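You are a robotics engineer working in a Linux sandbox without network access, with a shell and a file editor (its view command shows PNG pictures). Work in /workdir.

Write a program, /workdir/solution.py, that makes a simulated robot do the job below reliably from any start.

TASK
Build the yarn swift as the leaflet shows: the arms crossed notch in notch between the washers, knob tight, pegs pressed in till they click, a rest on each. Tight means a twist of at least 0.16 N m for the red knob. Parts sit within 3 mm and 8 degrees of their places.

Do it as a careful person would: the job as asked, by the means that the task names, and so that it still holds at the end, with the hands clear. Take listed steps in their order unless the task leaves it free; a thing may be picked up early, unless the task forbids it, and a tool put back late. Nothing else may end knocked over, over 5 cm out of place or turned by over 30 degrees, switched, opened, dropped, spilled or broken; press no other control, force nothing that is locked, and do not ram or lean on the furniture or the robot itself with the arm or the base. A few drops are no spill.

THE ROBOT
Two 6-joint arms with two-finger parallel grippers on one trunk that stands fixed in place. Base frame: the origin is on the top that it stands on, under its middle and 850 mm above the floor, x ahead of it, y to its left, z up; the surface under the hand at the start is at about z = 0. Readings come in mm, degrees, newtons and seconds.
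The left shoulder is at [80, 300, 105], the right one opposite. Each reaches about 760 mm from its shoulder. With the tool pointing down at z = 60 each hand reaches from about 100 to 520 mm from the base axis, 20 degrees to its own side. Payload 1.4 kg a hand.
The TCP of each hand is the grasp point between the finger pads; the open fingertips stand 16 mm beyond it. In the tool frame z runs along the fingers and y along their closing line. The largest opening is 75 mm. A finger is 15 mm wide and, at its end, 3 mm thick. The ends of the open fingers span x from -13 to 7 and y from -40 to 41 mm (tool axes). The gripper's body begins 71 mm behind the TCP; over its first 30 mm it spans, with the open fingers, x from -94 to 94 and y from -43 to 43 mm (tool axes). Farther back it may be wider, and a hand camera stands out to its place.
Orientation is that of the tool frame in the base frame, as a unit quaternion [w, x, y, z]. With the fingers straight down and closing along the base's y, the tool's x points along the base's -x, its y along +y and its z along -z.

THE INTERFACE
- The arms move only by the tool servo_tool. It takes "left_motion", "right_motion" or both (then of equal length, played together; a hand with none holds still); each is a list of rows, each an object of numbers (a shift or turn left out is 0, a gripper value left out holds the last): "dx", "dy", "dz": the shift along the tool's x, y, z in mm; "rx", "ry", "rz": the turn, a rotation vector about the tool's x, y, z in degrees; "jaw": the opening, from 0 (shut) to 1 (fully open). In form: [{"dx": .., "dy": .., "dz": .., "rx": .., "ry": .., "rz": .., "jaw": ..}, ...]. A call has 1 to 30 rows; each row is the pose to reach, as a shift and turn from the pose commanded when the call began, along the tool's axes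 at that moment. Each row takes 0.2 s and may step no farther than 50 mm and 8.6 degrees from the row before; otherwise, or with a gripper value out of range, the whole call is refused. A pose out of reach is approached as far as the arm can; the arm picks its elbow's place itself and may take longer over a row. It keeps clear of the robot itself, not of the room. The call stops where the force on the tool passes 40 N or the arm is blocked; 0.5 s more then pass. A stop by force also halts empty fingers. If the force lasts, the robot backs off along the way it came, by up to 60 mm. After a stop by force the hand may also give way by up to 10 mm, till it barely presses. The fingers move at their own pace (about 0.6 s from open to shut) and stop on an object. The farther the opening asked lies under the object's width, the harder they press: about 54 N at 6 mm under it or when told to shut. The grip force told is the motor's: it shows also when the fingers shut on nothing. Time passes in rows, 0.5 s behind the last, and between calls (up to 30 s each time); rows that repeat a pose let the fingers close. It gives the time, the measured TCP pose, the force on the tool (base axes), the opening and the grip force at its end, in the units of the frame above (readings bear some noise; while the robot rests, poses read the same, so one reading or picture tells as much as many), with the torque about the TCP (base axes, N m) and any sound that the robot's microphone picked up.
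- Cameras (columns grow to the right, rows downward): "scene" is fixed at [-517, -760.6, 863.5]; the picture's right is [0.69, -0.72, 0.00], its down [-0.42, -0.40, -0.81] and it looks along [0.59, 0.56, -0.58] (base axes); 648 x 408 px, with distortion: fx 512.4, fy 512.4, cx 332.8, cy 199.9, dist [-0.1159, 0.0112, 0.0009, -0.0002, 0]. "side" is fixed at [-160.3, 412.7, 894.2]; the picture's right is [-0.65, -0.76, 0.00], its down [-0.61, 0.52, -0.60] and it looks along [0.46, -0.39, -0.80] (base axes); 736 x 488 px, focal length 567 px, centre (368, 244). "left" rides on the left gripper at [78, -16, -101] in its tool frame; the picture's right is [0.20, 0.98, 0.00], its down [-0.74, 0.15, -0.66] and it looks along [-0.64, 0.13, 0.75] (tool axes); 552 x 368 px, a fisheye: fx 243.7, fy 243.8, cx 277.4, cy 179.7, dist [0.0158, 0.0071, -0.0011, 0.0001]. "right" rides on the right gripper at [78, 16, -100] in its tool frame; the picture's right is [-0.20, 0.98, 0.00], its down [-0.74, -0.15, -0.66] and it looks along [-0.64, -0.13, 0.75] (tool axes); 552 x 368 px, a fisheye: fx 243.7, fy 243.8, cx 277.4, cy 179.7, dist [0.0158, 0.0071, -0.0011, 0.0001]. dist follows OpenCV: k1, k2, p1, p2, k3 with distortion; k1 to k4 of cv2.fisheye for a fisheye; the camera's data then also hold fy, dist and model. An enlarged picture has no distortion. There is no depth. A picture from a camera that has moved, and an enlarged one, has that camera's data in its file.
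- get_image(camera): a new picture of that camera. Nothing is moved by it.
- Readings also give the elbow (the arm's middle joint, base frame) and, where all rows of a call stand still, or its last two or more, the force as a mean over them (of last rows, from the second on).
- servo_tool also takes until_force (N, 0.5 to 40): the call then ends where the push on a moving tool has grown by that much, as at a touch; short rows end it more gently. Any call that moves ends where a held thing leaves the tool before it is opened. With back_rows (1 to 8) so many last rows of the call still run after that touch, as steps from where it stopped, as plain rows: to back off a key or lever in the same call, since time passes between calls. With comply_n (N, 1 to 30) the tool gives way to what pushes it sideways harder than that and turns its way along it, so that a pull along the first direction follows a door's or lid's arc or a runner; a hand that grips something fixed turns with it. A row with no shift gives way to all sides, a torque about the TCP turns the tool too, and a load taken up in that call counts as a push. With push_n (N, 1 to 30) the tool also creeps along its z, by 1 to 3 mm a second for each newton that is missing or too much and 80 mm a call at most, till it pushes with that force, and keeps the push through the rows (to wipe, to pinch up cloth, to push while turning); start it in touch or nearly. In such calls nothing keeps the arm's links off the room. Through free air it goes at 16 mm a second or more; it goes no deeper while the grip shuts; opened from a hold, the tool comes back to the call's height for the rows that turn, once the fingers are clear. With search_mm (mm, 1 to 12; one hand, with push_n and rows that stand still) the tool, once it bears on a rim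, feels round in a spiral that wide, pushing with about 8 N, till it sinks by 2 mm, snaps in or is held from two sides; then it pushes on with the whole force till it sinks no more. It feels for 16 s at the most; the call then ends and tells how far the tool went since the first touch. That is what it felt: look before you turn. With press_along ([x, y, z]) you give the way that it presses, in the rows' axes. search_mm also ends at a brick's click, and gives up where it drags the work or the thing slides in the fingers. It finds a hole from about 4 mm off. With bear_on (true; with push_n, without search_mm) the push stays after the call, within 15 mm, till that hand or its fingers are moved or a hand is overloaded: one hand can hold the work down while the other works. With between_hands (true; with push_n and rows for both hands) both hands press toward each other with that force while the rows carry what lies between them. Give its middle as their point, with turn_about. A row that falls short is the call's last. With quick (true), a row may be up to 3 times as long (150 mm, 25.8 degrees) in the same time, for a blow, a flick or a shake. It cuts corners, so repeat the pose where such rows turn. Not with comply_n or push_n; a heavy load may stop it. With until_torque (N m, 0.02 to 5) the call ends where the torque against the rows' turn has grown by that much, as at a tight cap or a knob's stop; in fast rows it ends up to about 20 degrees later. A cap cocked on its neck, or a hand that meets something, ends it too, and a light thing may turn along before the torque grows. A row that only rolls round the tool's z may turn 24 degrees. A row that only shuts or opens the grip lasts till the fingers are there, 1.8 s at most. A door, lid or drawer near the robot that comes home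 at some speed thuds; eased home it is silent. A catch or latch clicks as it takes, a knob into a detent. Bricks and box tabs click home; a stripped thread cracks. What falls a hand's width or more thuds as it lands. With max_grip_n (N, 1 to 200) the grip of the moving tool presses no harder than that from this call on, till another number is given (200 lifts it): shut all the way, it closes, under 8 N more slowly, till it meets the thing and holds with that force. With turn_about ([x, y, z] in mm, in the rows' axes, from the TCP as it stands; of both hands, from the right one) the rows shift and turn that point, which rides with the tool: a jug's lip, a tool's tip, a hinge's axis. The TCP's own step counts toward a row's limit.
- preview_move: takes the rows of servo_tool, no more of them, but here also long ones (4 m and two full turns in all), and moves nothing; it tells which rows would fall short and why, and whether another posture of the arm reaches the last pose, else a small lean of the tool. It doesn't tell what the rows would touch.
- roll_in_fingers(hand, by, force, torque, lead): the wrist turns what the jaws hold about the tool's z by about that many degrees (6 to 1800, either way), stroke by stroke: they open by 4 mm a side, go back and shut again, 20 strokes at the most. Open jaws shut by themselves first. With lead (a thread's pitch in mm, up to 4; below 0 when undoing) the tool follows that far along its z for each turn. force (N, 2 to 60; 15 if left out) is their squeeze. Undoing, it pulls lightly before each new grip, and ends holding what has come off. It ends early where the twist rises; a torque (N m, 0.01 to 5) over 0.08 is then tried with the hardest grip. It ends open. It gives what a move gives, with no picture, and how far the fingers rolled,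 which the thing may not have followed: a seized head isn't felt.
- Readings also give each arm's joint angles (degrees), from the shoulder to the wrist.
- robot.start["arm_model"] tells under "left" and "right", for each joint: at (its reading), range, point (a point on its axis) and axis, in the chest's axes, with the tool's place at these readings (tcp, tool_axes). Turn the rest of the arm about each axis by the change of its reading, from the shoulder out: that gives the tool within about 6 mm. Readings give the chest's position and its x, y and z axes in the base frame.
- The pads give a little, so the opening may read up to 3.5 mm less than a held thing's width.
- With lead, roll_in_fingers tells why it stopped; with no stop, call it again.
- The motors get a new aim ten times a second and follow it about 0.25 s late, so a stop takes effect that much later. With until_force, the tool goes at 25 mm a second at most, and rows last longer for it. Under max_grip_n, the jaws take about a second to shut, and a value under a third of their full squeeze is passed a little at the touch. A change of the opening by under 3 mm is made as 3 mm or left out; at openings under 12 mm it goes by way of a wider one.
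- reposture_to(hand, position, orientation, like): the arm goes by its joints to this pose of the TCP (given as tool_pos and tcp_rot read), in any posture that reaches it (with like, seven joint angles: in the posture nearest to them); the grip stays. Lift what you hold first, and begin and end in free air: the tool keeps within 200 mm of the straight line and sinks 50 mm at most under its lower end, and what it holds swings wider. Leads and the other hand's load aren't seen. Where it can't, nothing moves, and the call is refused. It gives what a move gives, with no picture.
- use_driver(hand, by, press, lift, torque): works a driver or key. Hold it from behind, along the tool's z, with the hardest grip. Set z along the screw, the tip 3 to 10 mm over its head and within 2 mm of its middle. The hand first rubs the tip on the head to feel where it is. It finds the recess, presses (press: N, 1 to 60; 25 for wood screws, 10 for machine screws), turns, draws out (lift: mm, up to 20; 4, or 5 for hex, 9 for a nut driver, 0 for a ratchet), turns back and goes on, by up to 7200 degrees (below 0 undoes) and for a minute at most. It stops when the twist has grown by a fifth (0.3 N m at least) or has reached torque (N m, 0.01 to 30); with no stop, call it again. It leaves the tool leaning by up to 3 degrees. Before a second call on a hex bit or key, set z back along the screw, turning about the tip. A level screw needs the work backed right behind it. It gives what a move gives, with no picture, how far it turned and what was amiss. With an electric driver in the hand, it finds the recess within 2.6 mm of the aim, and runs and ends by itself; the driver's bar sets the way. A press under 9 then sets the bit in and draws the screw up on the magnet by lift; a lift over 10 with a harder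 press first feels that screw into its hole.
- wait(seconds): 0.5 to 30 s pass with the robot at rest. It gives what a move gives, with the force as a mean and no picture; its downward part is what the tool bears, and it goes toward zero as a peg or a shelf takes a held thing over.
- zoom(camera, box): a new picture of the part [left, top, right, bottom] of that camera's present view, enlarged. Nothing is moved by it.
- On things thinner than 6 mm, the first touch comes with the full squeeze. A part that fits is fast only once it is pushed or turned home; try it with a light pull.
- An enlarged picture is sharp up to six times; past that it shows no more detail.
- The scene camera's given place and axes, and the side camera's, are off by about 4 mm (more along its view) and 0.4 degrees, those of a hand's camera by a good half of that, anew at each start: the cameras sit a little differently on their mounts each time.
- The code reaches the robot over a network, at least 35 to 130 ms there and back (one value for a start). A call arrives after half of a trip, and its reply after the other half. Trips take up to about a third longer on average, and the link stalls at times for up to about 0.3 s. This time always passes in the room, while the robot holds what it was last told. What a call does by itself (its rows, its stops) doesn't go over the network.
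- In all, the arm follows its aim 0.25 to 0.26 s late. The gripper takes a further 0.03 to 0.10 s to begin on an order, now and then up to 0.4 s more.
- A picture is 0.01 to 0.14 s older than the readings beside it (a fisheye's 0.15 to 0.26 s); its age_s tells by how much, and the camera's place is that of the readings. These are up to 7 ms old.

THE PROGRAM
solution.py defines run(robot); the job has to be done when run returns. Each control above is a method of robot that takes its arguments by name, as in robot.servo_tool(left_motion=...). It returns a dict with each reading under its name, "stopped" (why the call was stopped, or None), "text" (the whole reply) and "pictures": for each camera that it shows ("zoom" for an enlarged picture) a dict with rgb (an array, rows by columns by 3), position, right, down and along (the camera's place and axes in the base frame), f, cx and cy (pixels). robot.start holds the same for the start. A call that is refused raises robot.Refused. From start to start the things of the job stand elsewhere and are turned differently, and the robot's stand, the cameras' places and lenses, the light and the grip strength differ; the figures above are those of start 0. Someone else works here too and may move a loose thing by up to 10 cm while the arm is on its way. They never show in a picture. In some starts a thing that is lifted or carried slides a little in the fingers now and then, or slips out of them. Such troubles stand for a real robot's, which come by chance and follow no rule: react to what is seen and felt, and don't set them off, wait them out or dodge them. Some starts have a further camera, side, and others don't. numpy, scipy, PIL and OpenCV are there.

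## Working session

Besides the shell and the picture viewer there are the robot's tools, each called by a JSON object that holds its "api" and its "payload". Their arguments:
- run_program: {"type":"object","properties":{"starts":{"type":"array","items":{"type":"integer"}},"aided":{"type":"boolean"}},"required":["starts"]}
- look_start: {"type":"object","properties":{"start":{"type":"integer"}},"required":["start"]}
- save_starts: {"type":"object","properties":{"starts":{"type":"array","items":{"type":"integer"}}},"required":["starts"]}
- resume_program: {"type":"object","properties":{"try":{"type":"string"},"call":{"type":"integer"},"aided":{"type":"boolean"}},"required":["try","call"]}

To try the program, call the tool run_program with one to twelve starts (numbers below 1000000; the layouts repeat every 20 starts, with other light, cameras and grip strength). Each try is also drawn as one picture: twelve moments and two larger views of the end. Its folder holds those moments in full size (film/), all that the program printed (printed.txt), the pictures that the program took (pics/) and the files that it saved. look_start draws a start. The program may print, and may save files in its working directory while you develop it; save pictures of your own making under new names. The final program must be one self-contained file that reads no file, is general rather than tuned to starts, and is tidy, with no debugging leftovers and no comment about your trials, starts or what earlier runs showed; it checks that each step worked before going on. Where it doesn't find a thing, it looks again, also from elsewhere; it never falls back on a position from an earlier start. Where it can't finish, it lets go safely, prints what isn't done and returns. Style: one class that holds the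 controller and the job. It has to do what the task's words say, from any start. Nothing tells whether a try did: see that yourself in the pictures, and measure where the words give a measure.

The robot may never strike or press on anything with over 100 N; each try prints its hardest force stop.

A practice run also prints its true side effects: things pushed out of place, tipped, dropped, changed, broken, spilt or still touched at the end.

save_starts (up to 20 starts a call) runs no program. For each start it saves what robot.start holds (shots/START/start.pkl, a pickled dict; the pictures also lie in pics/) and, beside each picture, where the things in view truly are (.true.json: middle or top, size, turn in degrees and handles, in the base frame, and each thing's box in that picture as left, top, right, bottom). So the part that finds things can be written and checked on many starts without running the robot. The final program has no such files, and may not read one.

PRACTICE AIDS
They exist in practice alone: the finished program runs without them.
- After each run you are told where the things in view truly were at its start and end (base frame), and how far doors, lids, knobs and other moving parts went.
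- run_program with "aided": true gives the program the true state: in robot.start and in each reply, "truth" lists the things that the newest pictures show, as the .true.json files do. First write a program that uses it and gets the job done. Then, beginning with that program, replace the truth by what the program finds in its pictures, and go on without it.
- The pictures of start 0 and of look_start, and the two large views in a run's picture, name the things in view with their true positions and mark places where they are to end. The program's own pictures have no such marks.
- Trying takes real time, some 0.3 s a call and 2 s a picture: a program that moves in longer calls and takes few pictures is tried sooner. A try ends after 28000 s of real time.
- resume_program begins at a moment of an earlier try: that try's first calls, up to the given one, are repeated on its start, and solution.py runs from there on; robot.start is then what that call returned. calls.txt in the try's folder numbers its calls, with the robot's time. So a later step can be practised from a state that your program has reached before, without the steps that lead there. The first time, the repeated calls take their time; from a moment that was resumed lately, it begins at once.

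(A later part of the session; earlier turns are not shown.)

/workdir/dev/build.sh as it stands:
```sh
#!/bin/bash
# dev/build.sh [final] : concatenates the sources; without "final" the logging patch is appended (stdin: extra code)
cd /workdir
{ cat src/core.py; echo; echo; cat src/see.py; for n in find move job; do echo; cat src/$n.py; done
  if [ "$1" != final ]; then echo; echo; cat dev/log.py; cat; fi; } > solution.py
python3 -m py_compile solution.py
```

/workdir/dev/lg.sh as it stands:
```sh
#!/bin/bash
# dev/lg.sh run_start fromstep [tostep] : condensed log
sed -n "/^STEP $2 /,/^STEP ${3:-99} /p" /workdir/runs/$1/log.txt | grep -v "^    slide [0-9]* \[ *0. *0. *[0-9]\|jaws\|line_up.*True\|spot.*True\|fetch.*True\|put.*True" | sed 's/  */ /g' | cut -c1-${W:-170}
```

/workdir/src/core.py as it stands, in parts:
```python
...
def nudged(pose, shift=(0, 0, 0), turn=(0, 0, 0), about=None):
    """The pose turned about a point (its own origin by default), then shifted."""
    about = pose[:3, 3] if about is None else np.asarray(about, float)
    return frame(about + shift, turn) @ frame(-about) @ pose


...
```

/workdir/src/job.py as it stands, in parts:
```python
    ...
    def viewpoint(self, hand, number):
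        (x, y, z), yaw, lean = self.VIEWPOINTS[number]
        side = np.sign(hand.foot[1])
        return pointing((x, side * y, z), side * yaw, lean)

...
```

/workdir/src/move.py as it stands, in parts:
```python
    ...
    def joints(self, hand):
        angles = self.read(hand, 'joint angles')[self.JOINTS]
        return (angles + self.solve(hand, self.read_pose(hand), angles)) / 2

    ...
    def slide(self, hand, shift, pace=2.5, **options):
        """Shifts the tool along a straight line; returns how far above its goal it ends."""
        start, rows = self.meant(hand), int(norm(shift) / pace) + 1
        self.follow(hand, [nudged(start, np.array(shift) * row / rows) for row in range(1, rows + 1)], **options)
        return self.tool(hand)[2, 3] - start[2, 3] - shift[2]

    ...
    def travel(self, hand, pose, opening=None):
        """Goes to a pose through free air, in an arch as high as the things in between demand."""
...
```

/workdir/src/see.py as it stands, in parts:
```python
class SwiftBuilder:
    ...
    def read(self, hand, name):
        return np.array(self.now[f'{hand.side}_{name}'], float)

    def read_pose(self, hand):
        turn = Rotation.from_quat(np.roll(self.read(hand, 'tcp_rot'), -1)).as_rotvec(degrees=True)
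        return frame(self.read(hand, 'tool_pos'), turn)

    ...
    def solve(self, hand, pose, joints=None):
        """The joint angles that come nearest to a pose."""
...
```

{"api": "run_program", "payload": {"starts": [1,3,4,5,6,7,8,9,14,17], "aided": true}}

```text
start 1: the program ran to its end; ended at 1153 s after 521 calls; force stops 0; side effects: none; picture: runs/027_start1/film.png
truly, at the start (base frame, mm): swift base middle [285.0, -20.0, 50.0], turned 0.0 degrees; dark swift arm middle [320.0, 285.0, 17.0], turned -90.0 degrees; nylon washer middle [235.0, 375.0, 13.0], turned -90.0 degrees; yarn rest middle [265.0, -226.0, 16.0], turned -90.0 degrees; yarn rest middle [265.0, -290.0, 16.0], turned -90.0 degrees; pale swift arm middle [395.0, 285.0, 17.0], turned -90.0 degrees; nylon washer middle [223.0, 273.0, 13.0], turned -109.0 degrees; yarn rest middle [265.0, -354.0, 16.0], turned -90.0 degrees; yarn rest middle [265.0, -418.0, 16.0], turned -90.0 degrees; swift peg middle [345.0, -226.0, 67.0], turned -90.0 degrees; swift peg middle [345.0, -290.0, 67.0], turned -90.0 degrees; swift peg middle [345.0, -354.0, 67.0], turned -90.0 degrees; swift peg middle [345.0, -418.0, 67.0], turned -90.0 degrees; red knob middle [235.0, 195.0, 20.0], turned -90.0 degrees; peg board middle [305.0, -322.0, 14.0], turned -90.0 degrees; arm board middle [305.0, 285.0, 4.0], turned -90.0 degrees
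truly, at the end (base frame, mm): swift base middle [285.0, -20.0, 50.0], turned -1.0 degrees; dark swift arm middle [285.0, -20.0, 68.0], turned -105.0 degrees; nylon washer middle [285.0, -20.0, 82.0], turned 174.0 degrees; yarn rest middle [265.0, -226.0, 16.0], turned -90.0 degrees; yarn rest middle [265.0, -290.0, 16.0], turned -90.0 degrees; pale swift arm middle [285.0, -20.0, 68.0], turned -16.0 degrees; nylon washer middle [285.0, -20.0, 55.0], turned 164.0 degrees; yarn rest middle [265.0, -354.0, 16.0], turned -90.0 degrees; yarn rest middle [265.0, -418.0, 16.0], turned -90.0 degrees; swift peg middle [345.0, -226.0, 67.0], turned -90.0 degrees; swift peg middle [345.0, -290.0, 67.0], turned -90.0 degrees; swift peg middle [345.0, -354.0, 67.0], turned -90.0 degrees; swift peg middle [345.0, -418.0, 67.0], turned -90.0 degrees; red knob middle [285.0, -20.0, 98.0], turned -128.0 degrees; peg board middle [305.0, -322.0, 14.0], turned -90.0 degrees; arm board middle [305.0, 285.0, 4.0], turned -90.0 degrees
truly, parts that move: eyelet press ram slides from 0 (shut) to 22 (open) mm: -0 at the start, -0 to -0 on the way, -0 at the end
Traceback (most recent call last):
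  File "solution.py", line 1332, in run
    else: b=SwiftBuilder(spy); b.build()
                               ~~~~~~~^^
  File "solution.py", line 1244, in build
    self.do(step)
    ~~~~~~~^^^^^^
  File "solution.py", line 1287, in g
    r=f(self,*a,**k)
  File "solution.py", line 1250, in do
    self.mount(step)
    ~~~~~~~~~~^^^^^^
  File "solution.py", line 1093, in mount
    raise RuntimeError(f'the {name} could not be mounted')
RuntimeError: the peg could not be mounted

calls 521 steps 7 real 1593

start 3: the program ran to its end; ended at 1822 s after 879 calls; force stops 0; side effects: none; picture: runs/027_start3/film.png
truly, at the start (base frame, mm): swift base middle [280.0, -25.0, 50.0], turned -2.0 degrees; dark swift arm middle [320.0, 285.0, 17.0], turned -90.0 degrees; nylon washer middle [235.0, 360.0, 13.0], turned 119.0 degrees; yarn rest middle [268.0, -224.0, 16.0], turned -93.0 degrees; yarn rest middle [264.0, -288.0, 16.0], turned -93.0 degrees; pale swift arm middle [395.0, 285.0, 17.0], turned -90.0 degrees; nylon washer middle [235.0, 285.0, 13.0], turned -90.0 degrees; yarn rest middle [261.0, -352.0, 16.0], turned -93.0 degrees; yarn rest middle [257.0, -416.0, 16.0], turned -93.0 degrees; swift peg middle [348.0, -229.0, 67.0], turned -93.0 degrees; swift peg middle [344.0, -293.0, 67.0], turned -93.0 degrees; swift peg middle [340.0, -357.0, 67.0], turned -93.0 degrees; swift peg middle [337.0, -421.0, 67.0], turned -93.0 degrees; red knob middle [235.0, 195.0, 20.0], turned -90.0 degrees; peg board middle [302.0, -323.0, 14.0], turned -93.0 degrees; arm board middle [305.0, 285.0, 4.0], turned -90.0 degrees
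truly, at the end (base frame, mm): swift base middle [281.0, -25.0, 50.0], turned -2.0 degrees; dark swift arm middle [281.0, -25.0, 68.0], turned 143.0 degrees; nylon washer middle [281.0, -25.0, 81.0], turned -93.0 degrees; yarn rest middle [268.0, -224.0, 16.0], turned -93.0 degrees; yarn rest middle [264.0, -288.0, 16.0], turned -93.0 degrees; pale swift arm middle [281.0, -25.0, 68.0], turned -125.0 degrees; nylon washer middle [280.0, -25.0, 55.0], turned -33.0 degrees; yarn rest middle [261.0, -352.0, 16.0], turned -93.0 degrees; yarn rest middle [257.0, -416.0, 16.0], turned -93.0 degrees; swift peg middle [191.0, 42.0, 117.0], turned -140.0 degrees; swift peg middle [138.0, -126.0, 7.0], turned 49.0 degrees; swift peg middle [347.0, 67.0, 115.0], turned 153.0 degrees; swift peg middle [372.0, -94.0, 116.0], turned 77.0 degrees; red knob middle [281.0, -25.0, 98.0], turned -135.0 degrees; arm board middle [305.0, 285.0, 4.0], turned -90.0 degrees; peg board middle [302.0, -323.0, 14.0], turned -93.0 degrees
truly, parts that move: eyelet press ram slides from 0 (shut) to 22 (open) mm: -0 at the start, -0 to -0 on the way, -0 at the end; work table second drawer slides from 0 (shut) to 296 (open) mm: 0 at the start, 0 to 0 on the way, 0 at the end; eyelet press lever turns from 0 (shut) to 50 (open) degrees: -0 at the start, -0 to -0 on the way, -0 at the end; parcel scale tare button slides from 0 (shut) to 2 (open) mm: -0 at the start, -0 to -0 on the way, -0 at the end
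Traceback (most recent call last):
  File "solution.py", line 1332, in run
    else: b=SwiftBuilder(spy); b.build()
                               ~~~~~~~^^
  File "solution.py", line 1244, in build
    self.do(step)
    ~~~~~~~^^^^^^
  File "solution.py", line 1287, in g
    r=f(self,*a,**k)
  File "solution.py", line 1250, in do
    self.mount(step)
    ~~~~~~~~~~^^^^^^
  File "solution.py", line 1093, in mount
    raise RuntimeError(f'the {name} could not be mounted')
RuntimeError: the peg could not be mounted

calls 879 steps 10 real 3584

start 4: the program ran to its end; ended at 758 s after 385 calls; force stops 0; side effects: none; picture: runs/027_start4/film.png
truly, at the start (base frame, mm): swift base middle [274.0, -35.0, 50.0], turned 8.0 degrees; dark swift arm middle [320.0, 285.0, 17.0], turned -90.0 degrees; nylon washer middle [235.0, 375.0, 13.0], turned -90.0 degrees; yarn rest middle [247.0, -214.0, 16.0], turned 102.0 degrees; yarn rest middle [247.0, -292.0, 16.0], turned -21.0 degrees; pale swift arm middle [395.0, 285.0, 17.0], turned -90.0 degrees; nylon washer middle [235.0, 285.0, 13.0], turned -90.0 degrees; yarn rest middle [265.0, -354.0, 16.0], turned -90.0 degrees; yarn rest middle [265.0, -418.0, 16.0], turned -90.0 degrees; swift peg middle [345.0, -226.0, 67.0], turned -90.0 degrees; swift peg middle [345.0, -290.0, 67.0], turned -90.0 degrees; swift peg middle [345.0, -354.0, 67.0], turned -90.0 degrees; swift peg middle [345.0, -418.0, 67.0], turned -90.0 degrees; red knob middle [218.0, 197.0, 20.0], turned -171.0 degrees; peg board middle [305.0, -322.0, 14.0], turned -90.0 degrees; arm board middle [305.0, 285.0, 4.0], turned -90.0 degrees
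truly, at the end (base frame, mm): swift base middle [225.0, -125.0, 55.0], turned 3.0 degrees; dark swift arm middle [226.0, -124.0, 72.0], turned -111.0 degrees; nylon washer middle [225.0, -123.0, 86.0], turned 162.0 degrees; yarn rest middle [247.0, -214.0, 16.0], turned 102.0 degrees; yarn rest middle [247.0, -292.0, 16.0], turned -21.0 degrees; pale swift arm middle [225.0, -124.0, 72.0], turned -22.0 degrees; nylon washer middle [225.0, -124.0, 59.0], turned 175.0 degrees; yarn rest middle [265.0, -354.0, 16.0], turned -90.0 degrees; yarn rest middle [265.0, -418.0, 16.0], turned -90.0 degrees; swift peg middle [354.0, -225.0, 71.0], turned -108.0 degrees; swift peg middle [353.0, -314.0, 35.0], turned 97.0 degrees; swift peg middle [345.0, -354.0, 67.0], turned -90.0 degrees; swift peg middle [345.0, -418.0, 67.0], turned -90.0 degrees; red knob middle [225.0, -122.0, 103.0], turned 132.0 degrees; peg board middle [305.0, -322.0, 14.0], turned -90.0 degrees; arm board middle [305.0, 285.0, 4.0], turned -90.0 degrees
truly, parts that move: eyelet press ram slides from 0 (shut) to 22 (open) mm: -0 at the start, -0 to -0 on the way, -0 at the end
Traceback (most recent call last):
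  File "solution.py", line 1332, in run
    else: b=SwiftBuilder(spy); b.build()
                               ~~~~~~~^^
  File "solution.py", line 1244, in build
    self.do(step)
    ~~~~~~~^^^^^^
  File "solution.py", line 1287, in g
    r=f(self,*a,**k)
  File "solution.py", line 1250, in do
    self.mount(step)
    ~~~~~~~~~~^^^^^^
  File "solution.py", line 1093, in mount
    raise RuntimeError(f'the {name} could not be mounted')
RuntimeError: the peg could not be mounted

calls 385 steps 7 real 1409

start 5: the program ran to its end; ended at 1216 s after 542 calls; force stops 0; side effects: none; picture: runs/027_start5/film.png
truly, at the start (base frame, mm): swift base middle [285.0, -20.0, 50.0], turned 0.0 degrees; dark swift arm middle [321.0, 285.0, 17.0], turned -89.0 degrees; nylon washer middle [225.0, 352.0, 13.0], turned 27.0 degrees; yarn rest middle [284.0, -227.0, 16.0], turned -5.0 degrees; yarn rest middle [265.0, -290.0, 16.0], turned -90.0 degrees; pale swift arm middle [396.0, 286.0, 17.0], turned -89.0 degrees; nylon washer middle [236.0, 284.0, 13.0], turned -89.0 degrees; yarn rest middle [265.0, -354.0, 16.0], turned -90.0 degrees; yarn rest middle [280.0, -434.0, 16.0], turned -134.0 degrees; swift peg middle [345.0, -226.0, 67.0], turned -90.0 degrees; swift peg middle [345.0, -290.0, 67.0], turned -90.0 degrees; swift peg middle [345.0, -354.0, 67.0], turned -90.0 degrees; swift peg middle [345.0, -418.0, 67.0], turned -90.0 degrees; red knob middle [237.0, 194.0, 20.0], turned -89.0 degrees; arm board middle [306.0, 285.0, 4.0], turned -89.0 degrees; peg board middle [305.0, -322.0, 14.0], turned -90.0 degrees
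truly, at the end (base frame, mm): swift base middle [285.0, -20.0, 50.0], turned 0.0 degrees; dark swift arm middle [285.0, -21.0, 68.0], turned -105.0 degrees; nylon washer middle [285.0, -20.0, 81.0], turned -86.0 degrees; yarn rest middle [283.0, -227.0, 16.0], turned -5.0 degrees; yarn rest middle [264.0, -290.0, 16.0], turned -90.0 degrees; pale swift arm middle [285.0, -21.0, 68.0], turned -16.0 degrees; nylon washer middle [285.0, -20.0, 55.0], turned -172.0 degrees; yarn rest middle [265.0, -354.0, 16.0], turned -90.0 degrees; yarn rest middle [280.0, -434.0, 16.0], turned -134.0 degrees; swift peg middle [344.0, -226.0, 67.0], turned -90.0 degrees; swift peg middle [344.0, -290.0, 67.0], turned -142.0 degrees; swift peg middle [345.0, -354.0, 67.0], turned -90.0 degrees; swift peg middle [345.0, -418.0, 67.0], turned -90.0 degrees; red knob middle [285.0, -20.0, 98.0], turned -141.0 degrees; peg board middle [305.0, -322.0, 14.0], turned -90.0 degrees; arm board middle [306.0, 285.0, 4.0], turned -89.0 degrees
truly, parts that move: label printer power switch turns from -7 (shut) to 7 (open) degrees: -7 at the start, -7 to -7 on the way, -7 at the end; eyelet press ram slides from 0 (shut) to 22 (open) mm: -0 at the start, -0 to -0 on the way, -0 at the end
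Traceback (most recent call last):
  File "solution.py", line 1332, in run
    else: b=SwiftBuilder(spy); b.build()
                               ~~~~~~~^^
  File "solution.py", line 1244, in build
    self.do(step)
    ~~~~~~~^^^^^^
  File "solution.py", line 1287, in g
    r=f(self,*a,**k)
  File "solution.py", line 1250, in do
    self.mount(step)
    ~~~~~~~~~~^^^^^^
  File "solution.py", line 1093, in mount
    raise RuntimeError(f'the {name} could not be mounted')
RuntimeError: the peg could not be mounted

calls 542 steps 7 real 1670

start 6: the program ran to its end; ended at 1167 s after 574 calls; force stops 0; side effects: none; picture: runs/027_start6/film.png
truly, at the start (base frame, mm): swift base middle [285.0, -20.0, 50.0], turned 0.0 degrees; dark swift arm middle [321.0, 300.0, 17.0], turned -93.0 degrees; nylon washer middle [229.0, 340.0, 13.0], turned 113.0 degrees; yarn rest middle [265.0, -226.0, 16.0], turned -90.0 degrees; yarn rest middle [281.0, -296.0, 16.0], turned -177.0 degrees; pale swift arm middle [395.0, 285.0, 17.0], turned -90.0 degrees; nylon washer middle [235.0, 285.0, 13.0], turned -90.0 degrees; yarn rest middle [265.0, -354.0, 16.0], turned -90.0 degrees; yarn rest middle [265.0, -418.0, 16.0], turned -90.0 degrees; swift peg middle [345.0, -226.0, 67.0], turned -90.0 degrees; swift peg middle [345.0, -290.0, 67.0], turned -90.0 degrees; swift peg middle [345.0, -354.0, 67.0], turned -90.0 degrees; swift peg middle [345.0, -418.0, 67.0], turned -90.0 degrees; red knob middle [235.0, 195.0, 20.0], turned -90.0 degrees; peg board middle [305.0, -322.0, 14.0], turned -90.0 degrees; arm board middle [305.0, 285.0, 4.0], turned -90.0 degrees
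truly, at the end (base frame, mm): swift base middle [285.0, -20.0, 50.0], turned -2.0 degrees; dark swift arm middle [285.0, -20.0, 68.0], turned -40.0 degrees; nylon washer middle [285.0, -20.0, 81.0], turned -95.0 degrees; yarn rest middle [265.0, -226.0, 16.0], turned -90.0 degrees; yarn rest middle [281.0, -296.0, 16.0], turned -177.0 degrees; pale swift arm middle [286.0, -20.0, 68.0], turned -128.0 degrees; nylon washer middle [284.0, -20.0, 55.0], turned -18.0 degrees; yarn rest middle [265.0, -354.0, 16.0], turned -90.0 degrees; yarn rest middle [265.0, -418.0, 16.0], turned -90.0 degrees; swift peg middle [374.0, -92.0, 116.0], turned 24.0 degrees; swift peg middle [99.0, -404.0, 7.0], turned -17.0 degrees; swift peg middle [355.0, 69.0, 115.0], turned 136.0 degrees; swift peg middle [199.0, 52.0, 116.0], turned -104.0 degrees; red knob middle [285.0, -20.0, 98.0], turned -128.0 degrees; arm board middle [305.0, 285.0, 4.0], turned -90.0 degrees; ball of yarn middle [280.0, 530.0, 30.0], turned 90.0 degrees
truly, parts that move: eyelet press ram slides from 0 (shut) to 22 (open) mm: -0 at the start, -0 to -0 on the way, -0 at the end; work table second drawer slides from 0 (shut) to 296 (open) mm: 0 at the start, 0 to 0 on the way, 0 at the end; parcel scale tare button slides from 0 (shut) to 2 (open) mm: -0 at the start, -0 to -0 on the way, -0 at the end
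Traceback (most recent call last):
  File "solution.py", line 1332, in run
    else: b=SwiftBuilder(spy); b.build()
                               ~~~~~~~^^
  File "solution.py", line 1244, in build
    self.do(step)
    ~~~~~~~^^^^^^
  File "solution.py", line 1287, in g
    r=f(self,*a,**k)
  File "solution.py", line 1250, in do
    self.mount(step)
    ~~~~~~~~~~^^^^^^
  File "solution.py", line 1093, in mount
    raise RuntimeError(f'the {name} could not be mounted')
RuntimeError: the peg could not be mounted

calls 574 steps 10 real 2111

start 7: the program ran to its end; ended at 1116 s after 520 calls; force stops 0; side effects: none; picture: runs/027_start7/film.png
truly, at the start (base frame, mm): swift base middle [275.0, -21.0, 50.0], turned -1.0 degrees; dark swift arm middle [320.0, 285.0, 17.0], turned -90.0 degrees; nylon washer middle [230.0, 348.0, 13.0], turned 2.0 degrees; yarn rest middle [265.0, -226.0, 16.0], turned -90.0 degrees; yarn rest middle [265.0, -290.0, 16.0], turned -90.0 degrees; pale swift arm middle [395.0, 285.0, 17.0], turned -90.0 degrees; nylon washer middle [235.0, 285.0, 13.0], turned -90.0 degrees; yarn rest middle [265.0, -354.0, 16.0], turned -90.0 degrees; yarn rest middle [265.0, -418.0, 16.0], turned -90.0 degrees; swift peg middle [345.0, -226.0, 67.0], turned -90.0 degrees; swift peg middle [345.0, -290.0, 67.0], turned -90.0 degrees; swift peg middle [345.0, -354.0, 67.0], turned -90.0 degrees; swift peg middle [345.0, -418.0, 67.0], turned -90.0 degrees; red knob middle [222.0, 184.0, 20.0], turned -123.0 degrees; peg board middle [305.0, -322.0, 14.0], turned -90.0 degrees; arm board middle [305.0, 285.0, 4.0], turned -90.0 degrees
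truly, at the end (base frame, mm): swift base middle [274.0, -21.0, 50.0], turned -2.0 degrees; dark swift arm middle [275.0, -21.0, 68.0], turned -105.0 degrees; nylon washer middle [275.0, -21.0, 82.0], turned -95.0 degrees; yarn rest middle [251.0, -228.0, 16.0], turned -88.0 degrees; yarn rest middle [259.0, -293.0, 16.0], turned -87.0 degrees; pale swift arm middle [274.0, -21.0, 68.0], turned -15.0 degrees; nylon washer middle [275.0, -21.0, 55.0], turned 179.0 degrees; yarn rest middle [263.0, -350.0, 16.0], turned -94.0 degrees; yarn rest middle [269.0, -409.0, 16.0], turned -95.0 degrees; swift peg middle [528.0, -207.0, 8.0], turned -12.0 degrees; swift peg middle [309.0, -355.0, 15.0], turned 169.0 degrees; swift peg middle [344.0, -355.0, 67.0], turned -98.0 degrees; swift peg middle [344.0, -419.0, 67.0], turned -67.0 degrees; red knob middle [274.0, -21.0, 98.0], turned -176.0 degrees; eyelet press ram middle [370.0, -530.0, 109.0], slid to -0.0 (shut 0.0, open 22.0); peg board middle [305.0, -323.0, 14.0], turned -90.0 degrees
truly, parts that move: eyelet press ram slides from 0 (shut) to 22 (open) mm: -0 at the start, -0 to -0 on the way, -0 at the end; eyelet press lever turns from 0 (shut) to 50 (open) degrees: -0 at the start, -0 to -0 on the way, -0 at the end
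Traceback (most recent call last):
  File "solution.py", line 1332, in run
    else: b=SwiftBuilder(spy); b.build()
                               ~~~~~~~^^
  File "solution.py", line 1244, in build
    self.do(step)
    ~~~~~~~^^^^^^
  File "solution.py", line 1287, in g
    r=f(self,*a,**k)
  File "solution.py", line 1250, in do
    self.mount(step)
    ~~~~~~~~~~^^^^^^
  File "solution.py", line 1093, in mount
    raise RuntimeError(f'the {name} could not be mounted')
RuntimeError: the peg could not be mounted

calls 520 steps 7 real 1529

start 8: the program ran to its end; ended at 1513 s after 723 calls; force stops 0; side effects: none; picture: runs/027_start8/film.png
truly, at the start (base frame, mm): swift base middle [276.0, -35.0, 50.0], turned -3.0 degrees; dark swift arm middle [320.0, 285.0, 17.0], turned -90.0 degrees; nylon washer middle [235.0, 375.0, 13.0], turned -90.0 degrees; yarn rest middle [265.0, -226.0, 16.0], turned -90.0 degrees; yarn rest middle [265.0, -290.0, 16.0], turned -90.0 degrees; pale swift arm middle [395.0, 285.0, 17.0], turned -90.0 degrees; nylon washer middle [250.0, 274.0, 13.0], turned -161.0 degrees; yarn rest middle [265.0, -354.0, 16.0], turned -90.0 degrees; yarn rest middle [265.0, -418.0, 16.0], turned -90.0 degrees; swift peg middle [345.0, -226.0, 67.0], turned -90.0 degrees; swift peg middle [345.0, -290.0, 67.0], turned -90.0 degrees; swift peg middle [345.0, -354.0, 67.0], turned -90.0 degrees; swift peg middle [345.0, -418.0, 67.0], turned -90.0 degrees; red knob middle [235.0, 195.0, 20.0], turned -90.0 degrees; peg board middle [305.0, -322.0, 14.0], turned -90.0 degrees; arm board middle [305.0, 285.0, 4.0], turned -90.0 degrees
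truly, at the end (base frame, mm): swift base middle [276.0, -35.0, 50.0], turned -3.0 degrees; dark swift arm middle [277.0, -35.0, 68.0], turned 74.0 degrees; nylon washer middle [277.0, -35.0, 82.0], turned 151.0 degrees; yarn rest middle [265.0, -226.0, 16.0], turned -90.0 degrees; yarn rest middle [265.0, -290.0, 16.0], turned -90.0 degrees; pale swift arm middle [277.0, -34.0, 68.0], turned -16.0 degrees; nylon washer middle [276.0, -34.0, 55.0], turned 109.0 degrees; yarn rest middle [265.0, -354.0, 16.0], turned -90.0 degrees; yarn rest middle [265.0, -418.0, 16.0], turned -90.0 degrees; swift peg middle [345.0, -226.0, 67.0], turned -90.0 degrees; swift peg middle [345.0, -290.0, 67.0], turned -90.0 degrees; swift peg middle [345.0, -354.0, 67.0], turned -90.0 degrees; swift peg middle [345.0, -418.0, 67.0], turned -90.0 degrees; red knob middle [276.0, -35.0, 98.0], turned -148.0 degrees; peg board middle [305.0, -322.0, 14.0], turned -90.0 degrees; arm board middle [305.0, 285.0, 4.0], turned -90.0 degrees
truly, parts that move: label printer power switch turns from -7 (shut) to 7 (open) degrees: -7 at the start, -7 to -7 on the way, -7 at the end; eyelet press ram slides from 0 (shut) to 22 (open) mm: -0 at the start, -0 to -0 on the way, -0 at the end
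Traceback (most recent call last):
  File "solution.py", line 1332, in run
    else: b=SwiftBuilder(spy); b.build()
                               ~~~~~~~^^
  File "solution.py", line 1244, in build
    self.do(step)
    ~~~~~~~^^^^^^
  File "solution.py", line 1287, in g
    r=f(self,*a,**k)
  File "solution.py", line 1250, in do
    self.mount(step)
    ~~~~~~~~~~^^^^^^
  File "solution.py", line 1093, in mount
    raise RuntimeError(f'the {name} could not be mounted')
RuntimeError: the peg could not be mounted

calls 723 steps 7 real 2117

start 9: the program ran to its end; ended at 2372 s after 1039 calls; force stops 0; side effects: none; picture: runs/027_start9/film.png
truly, at the start (base frame, mm): swift base middle [285.0, -20.0, 50.0], turned 0.0 degrees; dark swift arm middle [320.0, 285.0, 17.0], turned -90.0 degrees; nylon washer middle [235.0, 375.0, 13.0], turned -90.0 degrees; yarn rest middle [249.0, -231.0, 16.0], turned -88.0 degrees; yarn rest middle [251.0, -295.0, 16.0], turned -88.0 degrees; pale swift arm middle [395.0, 285.0, 17.0], turned -90.0 degrees; nylon washer middle [235.0, 285.0, 13.0], turned -90.0 degrees; yarn rest middle [254.0, -358.0, 16.0], turned -88.0 degrees; yarn rest middle [256.0, -422.0, 16.0], turned -88.0 degrees; swift peg middle [329.0, -227.0, 67.0], turned -88.0 degrees; swift peg middle [331.0, -291.0, 67.0], turned -88.0 degrees; swift peg middle [334.0, -355.0, 67.0], turned -88.0 degrees; swift peg middle [336.0, -419.0, 67.0], turned -88.0 degrees; red knob middle [235.0, 195.0, 20.0], turned -90.0 degrees; arm board middle [305.0, 285.0, 4.0], turned -90.0 degrees; peg board middle [292.0, -325.0, 14.0], turned -88.0 degrees
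truly, at the end (base frame, mm): swift base middle [215.0, 15.0, 50.0], turned 11.0 degrees; dark swift arm middle [216.0, 16.0, 68.0], turned -64.0 degrees; nylon washer middle [215.0, 15.0, 82.0], turned -165.0 degrees; yarn rest middle [249.0, -231.0, 16.0], turned -88.0 degrees; yarn rest middle [250.0, -295.0, 16.0], turned -88.0 degrees; pale swift arm middle [216.0, 16.0, 68.0], turned 26.0 degrees; nylon washer middle [215.0, 15.0, 55.0], turned -155.0 degrees; yarn rest middle [254.0, -358.0, 16.0], turned -88.0 degrees; yarn rest middle [256.0, -423.0, 16.0], turned -87.0 degrees; swift peg middle [277.0, -286.0, 15.0], turned -179.0 degrees; swift peg middle [436.0, -231.0, 7.0], turned -120.0 degrees; swift peg middle [266.0, -86.0, 117.0], turned 35.0 degrees; swift peg middle [255.0, -387.0, 15.0], turned -114.0 degrees; red knob middle [215.0, 15.0, 98.0], turned -59.0 degrees; arm board middle [305.0, 285.0, 4.0], turned -90.0 degrees; ball of yarn middle [280.0, 530.0, 30.0], turned 90.0 degrees
truly, parts that move: label printer power switch turns from -7 (shut) to 7 (open) degrees: -7 at the start, -7 to -7 on the way, -7 at the end; eyelet press ram slides from 0 (shut) to 22 (open) mm: -0 at the start, -0 to -0 on the way, -0 at the end; work table second drawer slides from 0 (shut) to 296 (open) mm: 0 at the start, 0 to 0 on the way, 0 at the end; eyelet press lever turns from 0 (shut) to 50 (open) degrees: -0 at the start, -0 to -0 on the way, -0 at the end; label printer print button slides from 0 (shut) to 2 (open) mm: -0 at the start, -0 to -0 on the way, -0 at the end
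Traceback (most recent call last):
  File "solution.py", line 1332, in run
    else: b=SwiftBuilder(spy); b.build()
                               ~~~~~~~^^
  File "solution.py", line 1244, in build
    self.do(step)
    ~~~~~~~^^^^^^
  File "solution.py", line 1287, in g
    r=f(self,*a,**k)
  File "solution.py", line 1250, in do
    self.mount(step)
    ~~~~~~~~~~^^^^^^
  File "solution.py", line 1093, in mount
    raise RuntimeError(f'the {name} could not be mounted')
RuntimeError: the peg could not be mounted

calls 1039 steps 8 real 4311

start 14: the program ran to its end; ended at 1233 s after 559 calls; force stops 0; side effects: none; picture: runs/027_start14/film.png
truly, at the start (base frame, mm): swift base middle [285.0, -20.0, 50.0], turned 0.0 degrees; dark swift arm middle [320.0, 285.0, 17.0], turned -90.0 degrees; nylon washer middle [242.0, 358.0, 13.0], turned -37.0 degrees; yarn rest middle [266.0, -227.0, 16.0], turned -91.0 degrees; yarn rest middle [264.0, -291.0, 16.0], turned -91.0 degrees; pale swift arm middle [395.0, 285.0, 17.0], turned -90.0 degrees; nylon washer middle [235.0, 285.0, 13.0], turned -90.0 degrees; yarn rest middle [263.0, -355.0, 16.0], turned -91.0 degrees; yarn rest middle [261.0, -419.0, 16.0], turned -91.0 degrees; swift peg middle [345.0, -229.0, 67.0], turned -91.0 degrees; swift peg middle [344.0, -292.0, 67.0], turned -91.0 degrees; swift peg middle [343.0, -356.0, 67.0], turned -91.0 degrees; swift peg middle [341.0, -420.0, 67.0], turned -91.0 degrees; red knob middle [224.0, 208.0, 20.0], turned -107.0 degrees; arm board middle [305.0, 285.0, 4.0], turned -90.0 degrees; peg board middle [303.0, -324.0, 14.0], turned -91.0 degrees
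truly, at the end (base frame, mm): swift base middle [283.0, -18.0, 50.0], turned -2.0 degrees; dark swift arm middle [284.0, -18.0, 68.0], turned -106.0 degrees; nylon washer middle [284.0, -19.0, 81.0], turned -134.0 degrees; yarn rest middle [265.0, -226.0, 16.0], turned -91.0 degrees; yarn rest middle [264.0, -290.0, 16.0], turned -91.0 degrees; pale swift arm middle [284.0, -18.0, 68.0], turned -16.0 degrees; nylon washer middle [283.0, -18.0, 55.0], turned -177.0 degrees; yarn rest middle [262.0, -354.0, 16.0], turned -91.0 degrees; yarn rest middle [261.0, -418.0, 16.0], turned -91.0 degrees; swift peg middle [350.0, -234.0, 68.0], turned -65.0 degrees; swift peg middle [344.0, -292.0, 67.0], turned -90.0 degrees; swift peg middle [342.0, -356.0, 67.0], turned -91.0 degrees; swift peg middle [341.0, -420.0, 67.0], turned -91.0 degrees; red knob middle [283.0, -18.0, 98.0], turned -157.0 degrees; peg board middle [303.0, -323.0, 14.0], turned -91.0 degrees; arm board middle [305.0, 285.0, 4.0], turned -90.0 degrees
truly, parts that move: eyelet press ram slides from 0 (shut) to 22 (open) mm: -0 at the start, -0 to -0 on the way, -0 at the end
Traceback (most recent call last):
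  File "solution.py", line 1332, in run
    else: b=SwiftBuilder(spy); b.build()
                               ~~~~~~~^^
  File "solution.py", line 1244, in build
    self.do(step)
    ~~~~~~~^^^^^^
  File "solution.py", line 1287, in g
    r=f(self,*a,**k)
  File "solution.py", line 1250, in do
    self.mount(step)
    ~~~~~~~~~~^^^^^^
  File "solution.py", line 1093, in mount
    raise RuntimeError(f'the {name} could not be mounted')
RuntimeError: the peg could not be mounted

calls 559 steps 7 real 1767

start 17: the program ran to its end; ended at 1079 s after 508 calls; force stops 0; side effects: none; picture: runs/027_start17/film.png
truly, at the start (base frame, mm): swift base middle [285.0, -20.0, 50.0], turned 0.0 degrees; dark swift arm middle [320.0, 285.0, 17.0], turned -90.0 degrees; nylon washer middle [235.0, 375.0, 13.0], turned -90.0 degrees; yarn rest middle [265.0, -226.0, 16.0], turned -90.0 degrees; yarn rest middle [265.0, -290.0, 16.0], turned -90.0 degrees; pale swift arm middle [395.0, 285.0, 17.0], turned -90.0 degrees; nylon washer middle [218.0, 278.0, 13.0], turned -7.0 degrees; yarn rest middle [265.0, -354.0, 16.0], turned -90.0 degrees; yarn rest middle [265.0, -418.0, 16.0], turned -90.0 degrees; swift peg middle [345.0, -226.0, 67.0], turned -90.0 degrees; swift peg middle [345.0, -290.0, 67.0], turned -90.0 degrees; swift peg middle [345.0, -354.0, 67.0], turned -90.0 degrees; swift peg middle [345.0, -418.0, 67.0], turned -90.0 degrees; red knob middle [235.0, 195.0, 20.0], turned -90.0 degrees; peg board middle [305.0, -322.0, 14.0], turned -90.0 degrees; arm board middle [305.0, 285.0, 4.0], turned -90.0 degrees
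truly, at the end (base frame, mm): swift base middle [285.0, -20.0, 50.0], turned 0.0 degrees; dark swift arm middle [285.0, -20.0, 68.0], turned -105.0 degrees; nylon washer middle [285.0, -20.0, 82.0], turned 159.0 degrees; yarn rest middle [14.0, -61.0, 19.0], turned 134.0 degrees; yarn rest middle [202.0, -493.0, 8.0], turned -69.0 degrees; pale swift arm middle [285.0, -20.0, 68.0], turned -15.0 degrees; nylon washer middle [285.0, -20.0, 55.0], turned -110.0 degrees; yarn rest middle [181.0, -421.0, 19.0], turned -105.0 degrees; yarn rest middle [518.0, -189.0, 8.0], turned 155.0 degrees; swift peg middle [344.0, -161.0, 67.0], turned 124.0 degrees; swift peg middle [477.0, -275.0, 7.0], turned -19.0 degrees; swift peg middle [438.0, -320.0, 7.0], turned 61.0 degrees; swift peg middle [288.0, -487.0, 7.0], turned -16.0 degrees; red knob middle [285.0, -20.0, 98.0], turned -141.0 degrees; peg board middle [303.0, -249.0, 14.0], turned -87.0 degrees; arm board middle [305.0, 285.0, 4.0], turned -90.0 degrees
truly, parts that move: eyelet press ram slides from 0 (shut) to 22 (open) mm: -0 at the start, -0 to -0 on the way, -0 at the end
Traceback (most recent call last):
  File "solution.py", line 1332, in run
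    else: b=SwiftBuilder(spy); b.build()
                               ~~~~~~~^^
  File "solution.py", line 1244, in build
    self.do(step)
    ~~~~~~~^^^^^^
  File "solution.py", line 1287, in g
    r=f(self,*a,**k)
  File "solution.py", line 1250, in do
    self.mount(step)
    ~~~~~~~~~~^^^^^^
  File "solution.py", line 1093, in mount
    raise RuntimeError(f'the {name} could not be mounted')
RuntimeError: the peg could not be mounted

calls 508 steps 7 real 1592
```

```bash
cd /workdir
for s in 1 3 4 5 6 7 8 9 14 17; do echo -n "$s: "; grep "^STEP\|^END" runs/027_start$s/log.txt | awk '{printf "%s ", ($1=="END")?"end":$(NF)}'; echo; done; W=190 dev/lg.sh 027_start1 6 | head -48
```

```text
1: 13.1 70.7 121.7 179.2 226.5 269.7 453.8 end 
3: 18.2 67.9 124.2 387.1 437.4 477.1 655.8 1583.9 1677.8 1753.9 end 
4: 13.4 79.8 146.2 251.3 295.0 347.3 522.0 end 
5: 24.5 85.0 153.2 223.9 272.5 311.7 497.7 end 
6: 14.2 75.9 152.2 217.9 259.4 294.2 475.7 796.6 965.4 1104.0 end 
7: 20.4 76.0 132.8 191.9 233.6 286.2 471.5 end 
8: 30.1 96.0 470.8 528.3 574.6 632.3 810.8 end 
9: 23.6 87.4 149.1 205.6 259.5 312.4 503.4 2159.9 end 
14: 19.3 76.7 128.1 219.2 296.5 337.9 525.9 end 
17: 12.4 77.2 124.6 195.8 242.0 302.9 480.1 end 
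STEP 6 peg call 233 t 453.8
 plan peg 6.2 right [ 326.3 -292.2 17. ] 15
 travel 234 right [ 325.3 -292. 161.9] yaw 1 lean 15 True err [32.2 7.1 -1.7]
 track 235 F 10 peg85/69 peg82/227 peg83/223 peg65/206[-7.0,-1.3,-0.5]
 settle 240 off 24.6 trim [-1.5 -2. 2. 0. 1.4 2. ]
 track 241 Z 4 peg73/145[-2.4,-1.1,-0.4]
 settle 246 off 25.7 trim [-1.8 -2. 2. -0.2 1.3 2. ]
 track 247 Z 4 peg77/202[-2.3,-1.5,-0.4]
 settle 252 off 24.7 trim [-1.7 -2. 2. -0.2 1.4 2. ]
 track 253 Z 4 peg73/143[-2.9,-1.0,-0.4]
 settle 258 off 23.7 trim [-1.8 -2. 2. 0.1 1.4 2. ]
 track 259 Z 4 peg79/199[-3.1,-0.9,-0.5]
 settle 264 off 23.5 trim [-1.8 -2. 2. 0.2 1.2 2. ]
 track 265 Z 4 peg78/198[-3.2,-0.9,-0.5]
 slide 266 [ 0. 0. -33.] short -0.5 lat [22.7 -1.7] F [1.2 0.6 2.1] T [-0.02 0.04 -0.01] w 32.3 0.2
 fetch 269 False 
 plan peg 5.5 right [ 341.8 -291. 17. ] 15
 travel 270 right [ 340.8 -290.7 161.8] yaw -9 lean 15 True err [22.4 -7.7 -2. ]
 track 271 F 10 peg78/156 peg84/227 peg84/225 peg77/164[-1.2,0.3,-0.6]
 settle 276 off 25.2 trim [-1.8 -2. 2. -0.1 1.3 2. ]
 track 277 Z 4 peg72/140[-2.2,-0.5,-0.4]
 settle 282 off 23.8 trim [-1.7 -2. 2. 0.2 1.3 2. ]
 track 283 Z 4 peg72/143[-2.5,-0.6,-0.4]
 settle 288 off 24.3 trim [-1.7 -2. 2. -0.1 1.3 2. ]
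 track 289 Z 4 peg79/198[-2.9,-0.6,-0.5]
 settle 294 off 22.1 trim [-1.7 -2. 2. 0.2 1.3 2. ]
 track 295 Z 4 peg72/144[-3.1,-0.5,-0.4]
 settle 300 off 23.9 trim [-1.7 -2. 2. 0.2 1.4 2. ]
 track 301 Z 4 peg77/199[-3.4,-0.3,-0.6]
 slide 302 [ 0. 0. -33.4] short -1.9 lat [23.3 -2.8] F [3.1 1.3 2.4] T [-0.04 0.06 -0.04] w 32.0 0.0
 fetch 305 False 
 plan peg 5.3 right [ 341.6 -290.3 16.9] 15
 travel 306 right [ 340.5 -290.5 161.8] yaw 13 lean 15 True err [24. -4.6 -0.8]
 track 307 F 10 ^dar91/34y74.5(75) peg87/211 peg84/215 peg85/217 peg86/214[-0.9,0.9,-0.7]
 settle 312 off 25.0 trim [-1.7 -2. 2. -0.5 1.3 2. ]
 track 313 Z 4 peg77/151[-2.6,-0.4,-0.3]
 settle 318 off 25.5 trim [-1.7 -2. 2. -0.4 1.5 2. ]
 track 319 Z 4 peg81/198[-2.6,-0.4,-0.5]
 settle 324 off 27.0 trim [-1.8 -2. 2. -0.7 1.4 2. ]
 track 325 Z 4 peg79/197[-2.4,-0.4,-0.4]
 settle 330 off 26.6 trim [-1.7 -2. 2. -0.4 1.5 2. ]
 track 331 Z 4 peg76/163[-2.4,-0.7,-0.5]
 settle 336 off 25.4 trim [-1.8 -2. 2. -0.2 1.4 2. ]
 track 337 Z 4 peg72/143[-2.8,-0.6,-0.4]
 slide 338 [ 0. 0. -32.] short -0.5 lat [23.7 -2.5] F [2.6 1.3 1.6] T [-0.04 0.05 -0.05] w 32.0 0.0
 fetch 341 False 
 plan peg 5.7 right [ 344. -289.2 17. ] 15
 travel 342 right [ 343. -289.5 161.8] yaw 27 lean 15 True err [24.5 0.4 -0.4]
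```

```bash
cd /workdir && sed -n "/^STEP 5 /,/^STEP 6 /p" runs/027_start1/log.txt | grep "swing\|!\|travel\|slide" | tail -14 | sed 's/  */ /g' | cut -c1-150
cat > /tmp/x.py <<'E'
def run(robot):
    b=SwiftBuilder(robot); h=b.right
    def show(tag): print(tag,'t %.1f'%b.now['t'],'joints-goal',np.round(b.joints(h)-h.goal,2),'pose-aim',np.round((b.read_pose(h)-h.aim)[:3,3],1),b.now['stopped'])
    b.slide(h,(-15,0,15),pace=15); b.travel(h,b.viewpoint(h,0),75); show('view')
    for k,(like,dz) in enumerate(((True,0),(False,0),(True,10),(True,0))):
        pose=nudged(b.read_pose(h),(0,0,dz)); q=np.roll(Rotation.from_matrix(pose[:3,:3]).as_quat(),1)
        kw=dict(like=[float(x) for x in b.read(h,'joint angles')]) if like else {}
        try:
            b.now=robot.reposture_to(hand='right',position=[float(x) for x in pose[:3,3]],orientation=[float(x) for x in q],**kw)
            h.aim=pose; h.goal=b.solve(h,pose,h.goal); h.lead*=0; show('repost%d'%k); print(b.now['text'][:200].replace('\n',' | '))
        except robot.Refused as e: print('refused',k,e)
        for n in (3,0):
            b.travel(h,b.viewpoint(h,n)); show(' travel')
E
cat /tmp/x.py | dev/build.sh
```

```text
 swing 174 -200 True [-1.2 0.5 2.4] yaw -47 F [2.5 5.7 1.4] T [-0.19 0.13 0.1 ] w 29.0 25.7
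 swing 180 -200 True [-0.5 0.3 4.1] yaw -47 F [3.1 6.4 2.9] T [-0.39 0.25 0.08] w 28.4 25.9
 swing 186 -200 True [-0.9 0.1 2.3] yaw -47 F [2.8 5.4 2.2] T [-0.32 0.12 0.1 ] w 29.0 25.7
 swing 192 -200 True [-0.9 -0.1 3.7] yaw -48 F [1.2 5.1 1.4] T [-0.35 0.18 0.08] w 28.4 25.9
 swing 198 -200 True [-0.4 -0.5 5.5] yaw -48 F [0.8 3.8 3. ] T [-0.27 0.09 0.09] w 28.7 25.7
 swing 204 -200 True [-1. 0.4 5.1] yaw -47 F [2.1 4.8 3.4] T [-0.24 0.13 0.07] w 29.0 25.2
 swing 210 -200 True [-0.9 0.3 5.7] yaw -47 F [2.4 6. 3.2] T [-0.39 0.15 0.13] w 28.1 26.0
 swing 216 -200 True [-0.5 -0.2 5. ] yaw -47 F [3.4 4.4 3.2] T [-0.26 0.09 0.08] w 29.0 25.1
 ! 222 servo_tool stopped in row 4 (right hand): the torque grew by the amount asked; the commanded pose is now the measured one None []
 swing 222 -200 False [0. 0. 0.] yaw -22 F [0.6 1.4 0.9] T [-0.13 0.15 -0.3 ] w 28.7 24.2
 swing 227 -3 True [-1.1 0.1 0.8] yaw 157 F [-1.8 -6.2 6. ] T [0.05 0.07 0.35] w 28.1 53.4
 swing 228 -3 True [-1.2 0.2 0.5] yaw 156 F [-1.6 -6.3 6.3] T [0.08 0.17 0.77] w 28.1 52.8
 slide 231 [ 0. 0. 26.] short -0.2 lat [-2.2 -0.6] F [-3. -4.5 -3.3] T [ 0.08 -0.05 0.06] w 46.2 0.1
 travel 232 right [282.4 -19.8 156.4] yaw 52 lean 15 True err [ 5. -5.7 -2.9]
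```

{"api": "run_program", "payload": {"starts": [0], "aided": true}}

```text
start 0: the program ran to its end; ended at 32 s after 14 calls; force stops 0; side effects: none; picture: runs/028_start0/film.png
truly, at the start (base frame, mm): swift base middle [285.0, -20.0, 50.0], turned 0.0 degrees; dark swift arm middle [320.0, 285.0, 17.0], turned -90.0 degrees; nylon washer middle [251.0, 373.0, 13.0], turned -90.0 degrees; yarn rest middle [265.0, -226.0, 16.0], turned -90.0 degrees; yarn rest middle [265.0, -290.0, 16.0], turned -90.0 degrees; pale swift arm middle [395.0, 285.0, 17.0], turned -90.0 degrees; nylon washer middle [254.0, 288.0, 13.0], turned -18.0 degrees; yarn rest middle [265.0, -354.0, 16.0], turned -90.0 degrees; yarn rest middle [258.0, -409.0, 16.0], turned -15.0 degrees; swift peg middle [345.0, -226.0, 67.0], turned -90.0 degrees; swift peg middle [345.0, -290.0, 67.0], turned -90.0 degrees; swift peg middle [345.0, -354.0, 67.0], turned -90.0 degrees; swift peg middle [345.0, -418.0, 67.0], turned -90.0 degrees; red knob middle [235.0, 195.0, 20.0], turned -90.0 degrees; peg board middle [305.0, -322.0, 14.0], turned -90.0 degrees; arm board middle [305.0, 285.0, 4.0], turned -90.0 degrees
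truly, at the end (base frame, mm): swift base middle [285.0, -20.0, 50.0], turned 0.0 degrees; dark swift arm middle [320.0, 285.0, 17.0], turned -90.0 degrees; nylon washer middle [251.0, 373.0, 13.0], turned -90.0 degrees; yarn rest middle [265.0, -226.0, 16.0], turned -90.0 degrees; yarn rest middle [265.0, -290.0, 16.0], turned -90.0 degrees; pale swift arm middle [395.0, 285.0, 17.0], turned -90.0 degrees; nylon washer middle [254.0, 288.0, 13.0], turned -18.0 degrees; yarn rest middle [265.0, -354.0, 16.0], turned -90.0 degrees; yarn rest middle [258.0, -409.0, 16.0], turned -15.0 degrees; swift peg middle [345.0, -226.0, 67.0], turned -90.0 degrees; swift peg middle [345.0, -290.0, 67.0], turned -90.0 degrees; swift peg middle [345.0, -354.0, 67.0], turned -90.0 degrees; swift peg middle [345.0, -418.0, 67.0], turned -90.0 degrees; red knob middle [235.0, 195.0, 20.0], turned -90.0 degrees; arm board middle [305.0, 285.0, 4.0], turned -90.0 degrees; peg board middle [305.0, -322.0, 14.0], turned -90.0 degrees
view t 3.8 joints-goal [-0.1 -0.1  0.3  0.5  0.  -0.1] pose-aim [4.3 3.2 0.3] None
repost0 t 4.6 joints-goal [ 0.1  0.  -0.1  0.1 -0.1 -0. ] pose-aim [0.1 0.5 0.1] None
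t: 4.6 | left_tool_pos: [397.6, 293.9, 117.6] | left_tcp_rot: [-0.002, -0.001, 1.0, -0.005] | left_force: [-0.1, -1.5, -0.5] | left_ft_torque: [-0.01, 0.0, 0.0] | left_width: 75.0 | left_grasp_force: 0.1 | left_joi
 travel t 7.7 joints-goal [-0.1 -0.2  0.6 -0.3 -0.3 -0.1] pose-aim [-4.5 -7.2 -3. ] None
 travel t 11.0 joints-goal [ 0.3 -0.1  0.1  0.4  0.6  0. ] pose-aim [5.3 0.7 1.1] None
repost1 t 11.9 joints-goal [ 0.1  0.1 -0.1  0.   0.1  0. ] pose-aim [ 0.3 -0.1  0.1] None
t: 11.9 | left_tool_pos: [397.6, 293.9, 117.6] | left_tcp_rot: [-0.002, -0.001, 1.0, -0.005] | left_force: [0.7, 0.0, -0.1] | left_ft_torque: [0.02, 0.0, -0.02] | left_width: 75.0 | left_grasp_force: 0.1 | left_joi
 travel t 14.9 joints-goal [-0.1  0.5 -0.8  0.4 -0.7 -0.1] pose-aim [-0.9 -6.7 -0.5] None
 travel t 18.2 joints-goal [ 0.2 -0.2  0.1  0.3 -0.  -0.1] pose-aim [ 5.6 -0.   1.3] None
refused 2 it found no way there; nothing moved
 travel t 21.4 joints-goal [ 0.3 -0.5  0.7 -0.2 -1.   0.4] pose-aim [-7.4 -6.8 -2.1] None
 travel t 24.6 joints-goal [-0.1 -0.1  0.3  0.1  0.1 -0.2] pose-aim [ 6.1 -1.1  0.6] None
repost3 t 25.4 joints-goal [ 0.   0.  -0.  -0.  -0.  -0.1] pose-aim [0.3 0.1 0. ] None
t: 25.4 | left_tool_pos: [397.6, 294.0, 117.6] | left_tcp_rot: [-0.002, -0.001, 1.0, -0.005] | left_force: [-0.4, 0.6, -0.1] | left_ft_torque: [-0.05, 0.01, 0.01] | left_width: 75.0 | left_grasp_force: 0.0 | left_j
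 travel t 28.5 joints-goal [ 0.7 -0.4  0.   0.3 -0.3  0.4] pose-aim [-8.2 -5.6  0.8] None
 travel t 31.8 joints-goal [-0.1 -0.   0.5 -0.1  0.5 -0.4] pose-aim [ 6.  -1.3 -0.9] None
```

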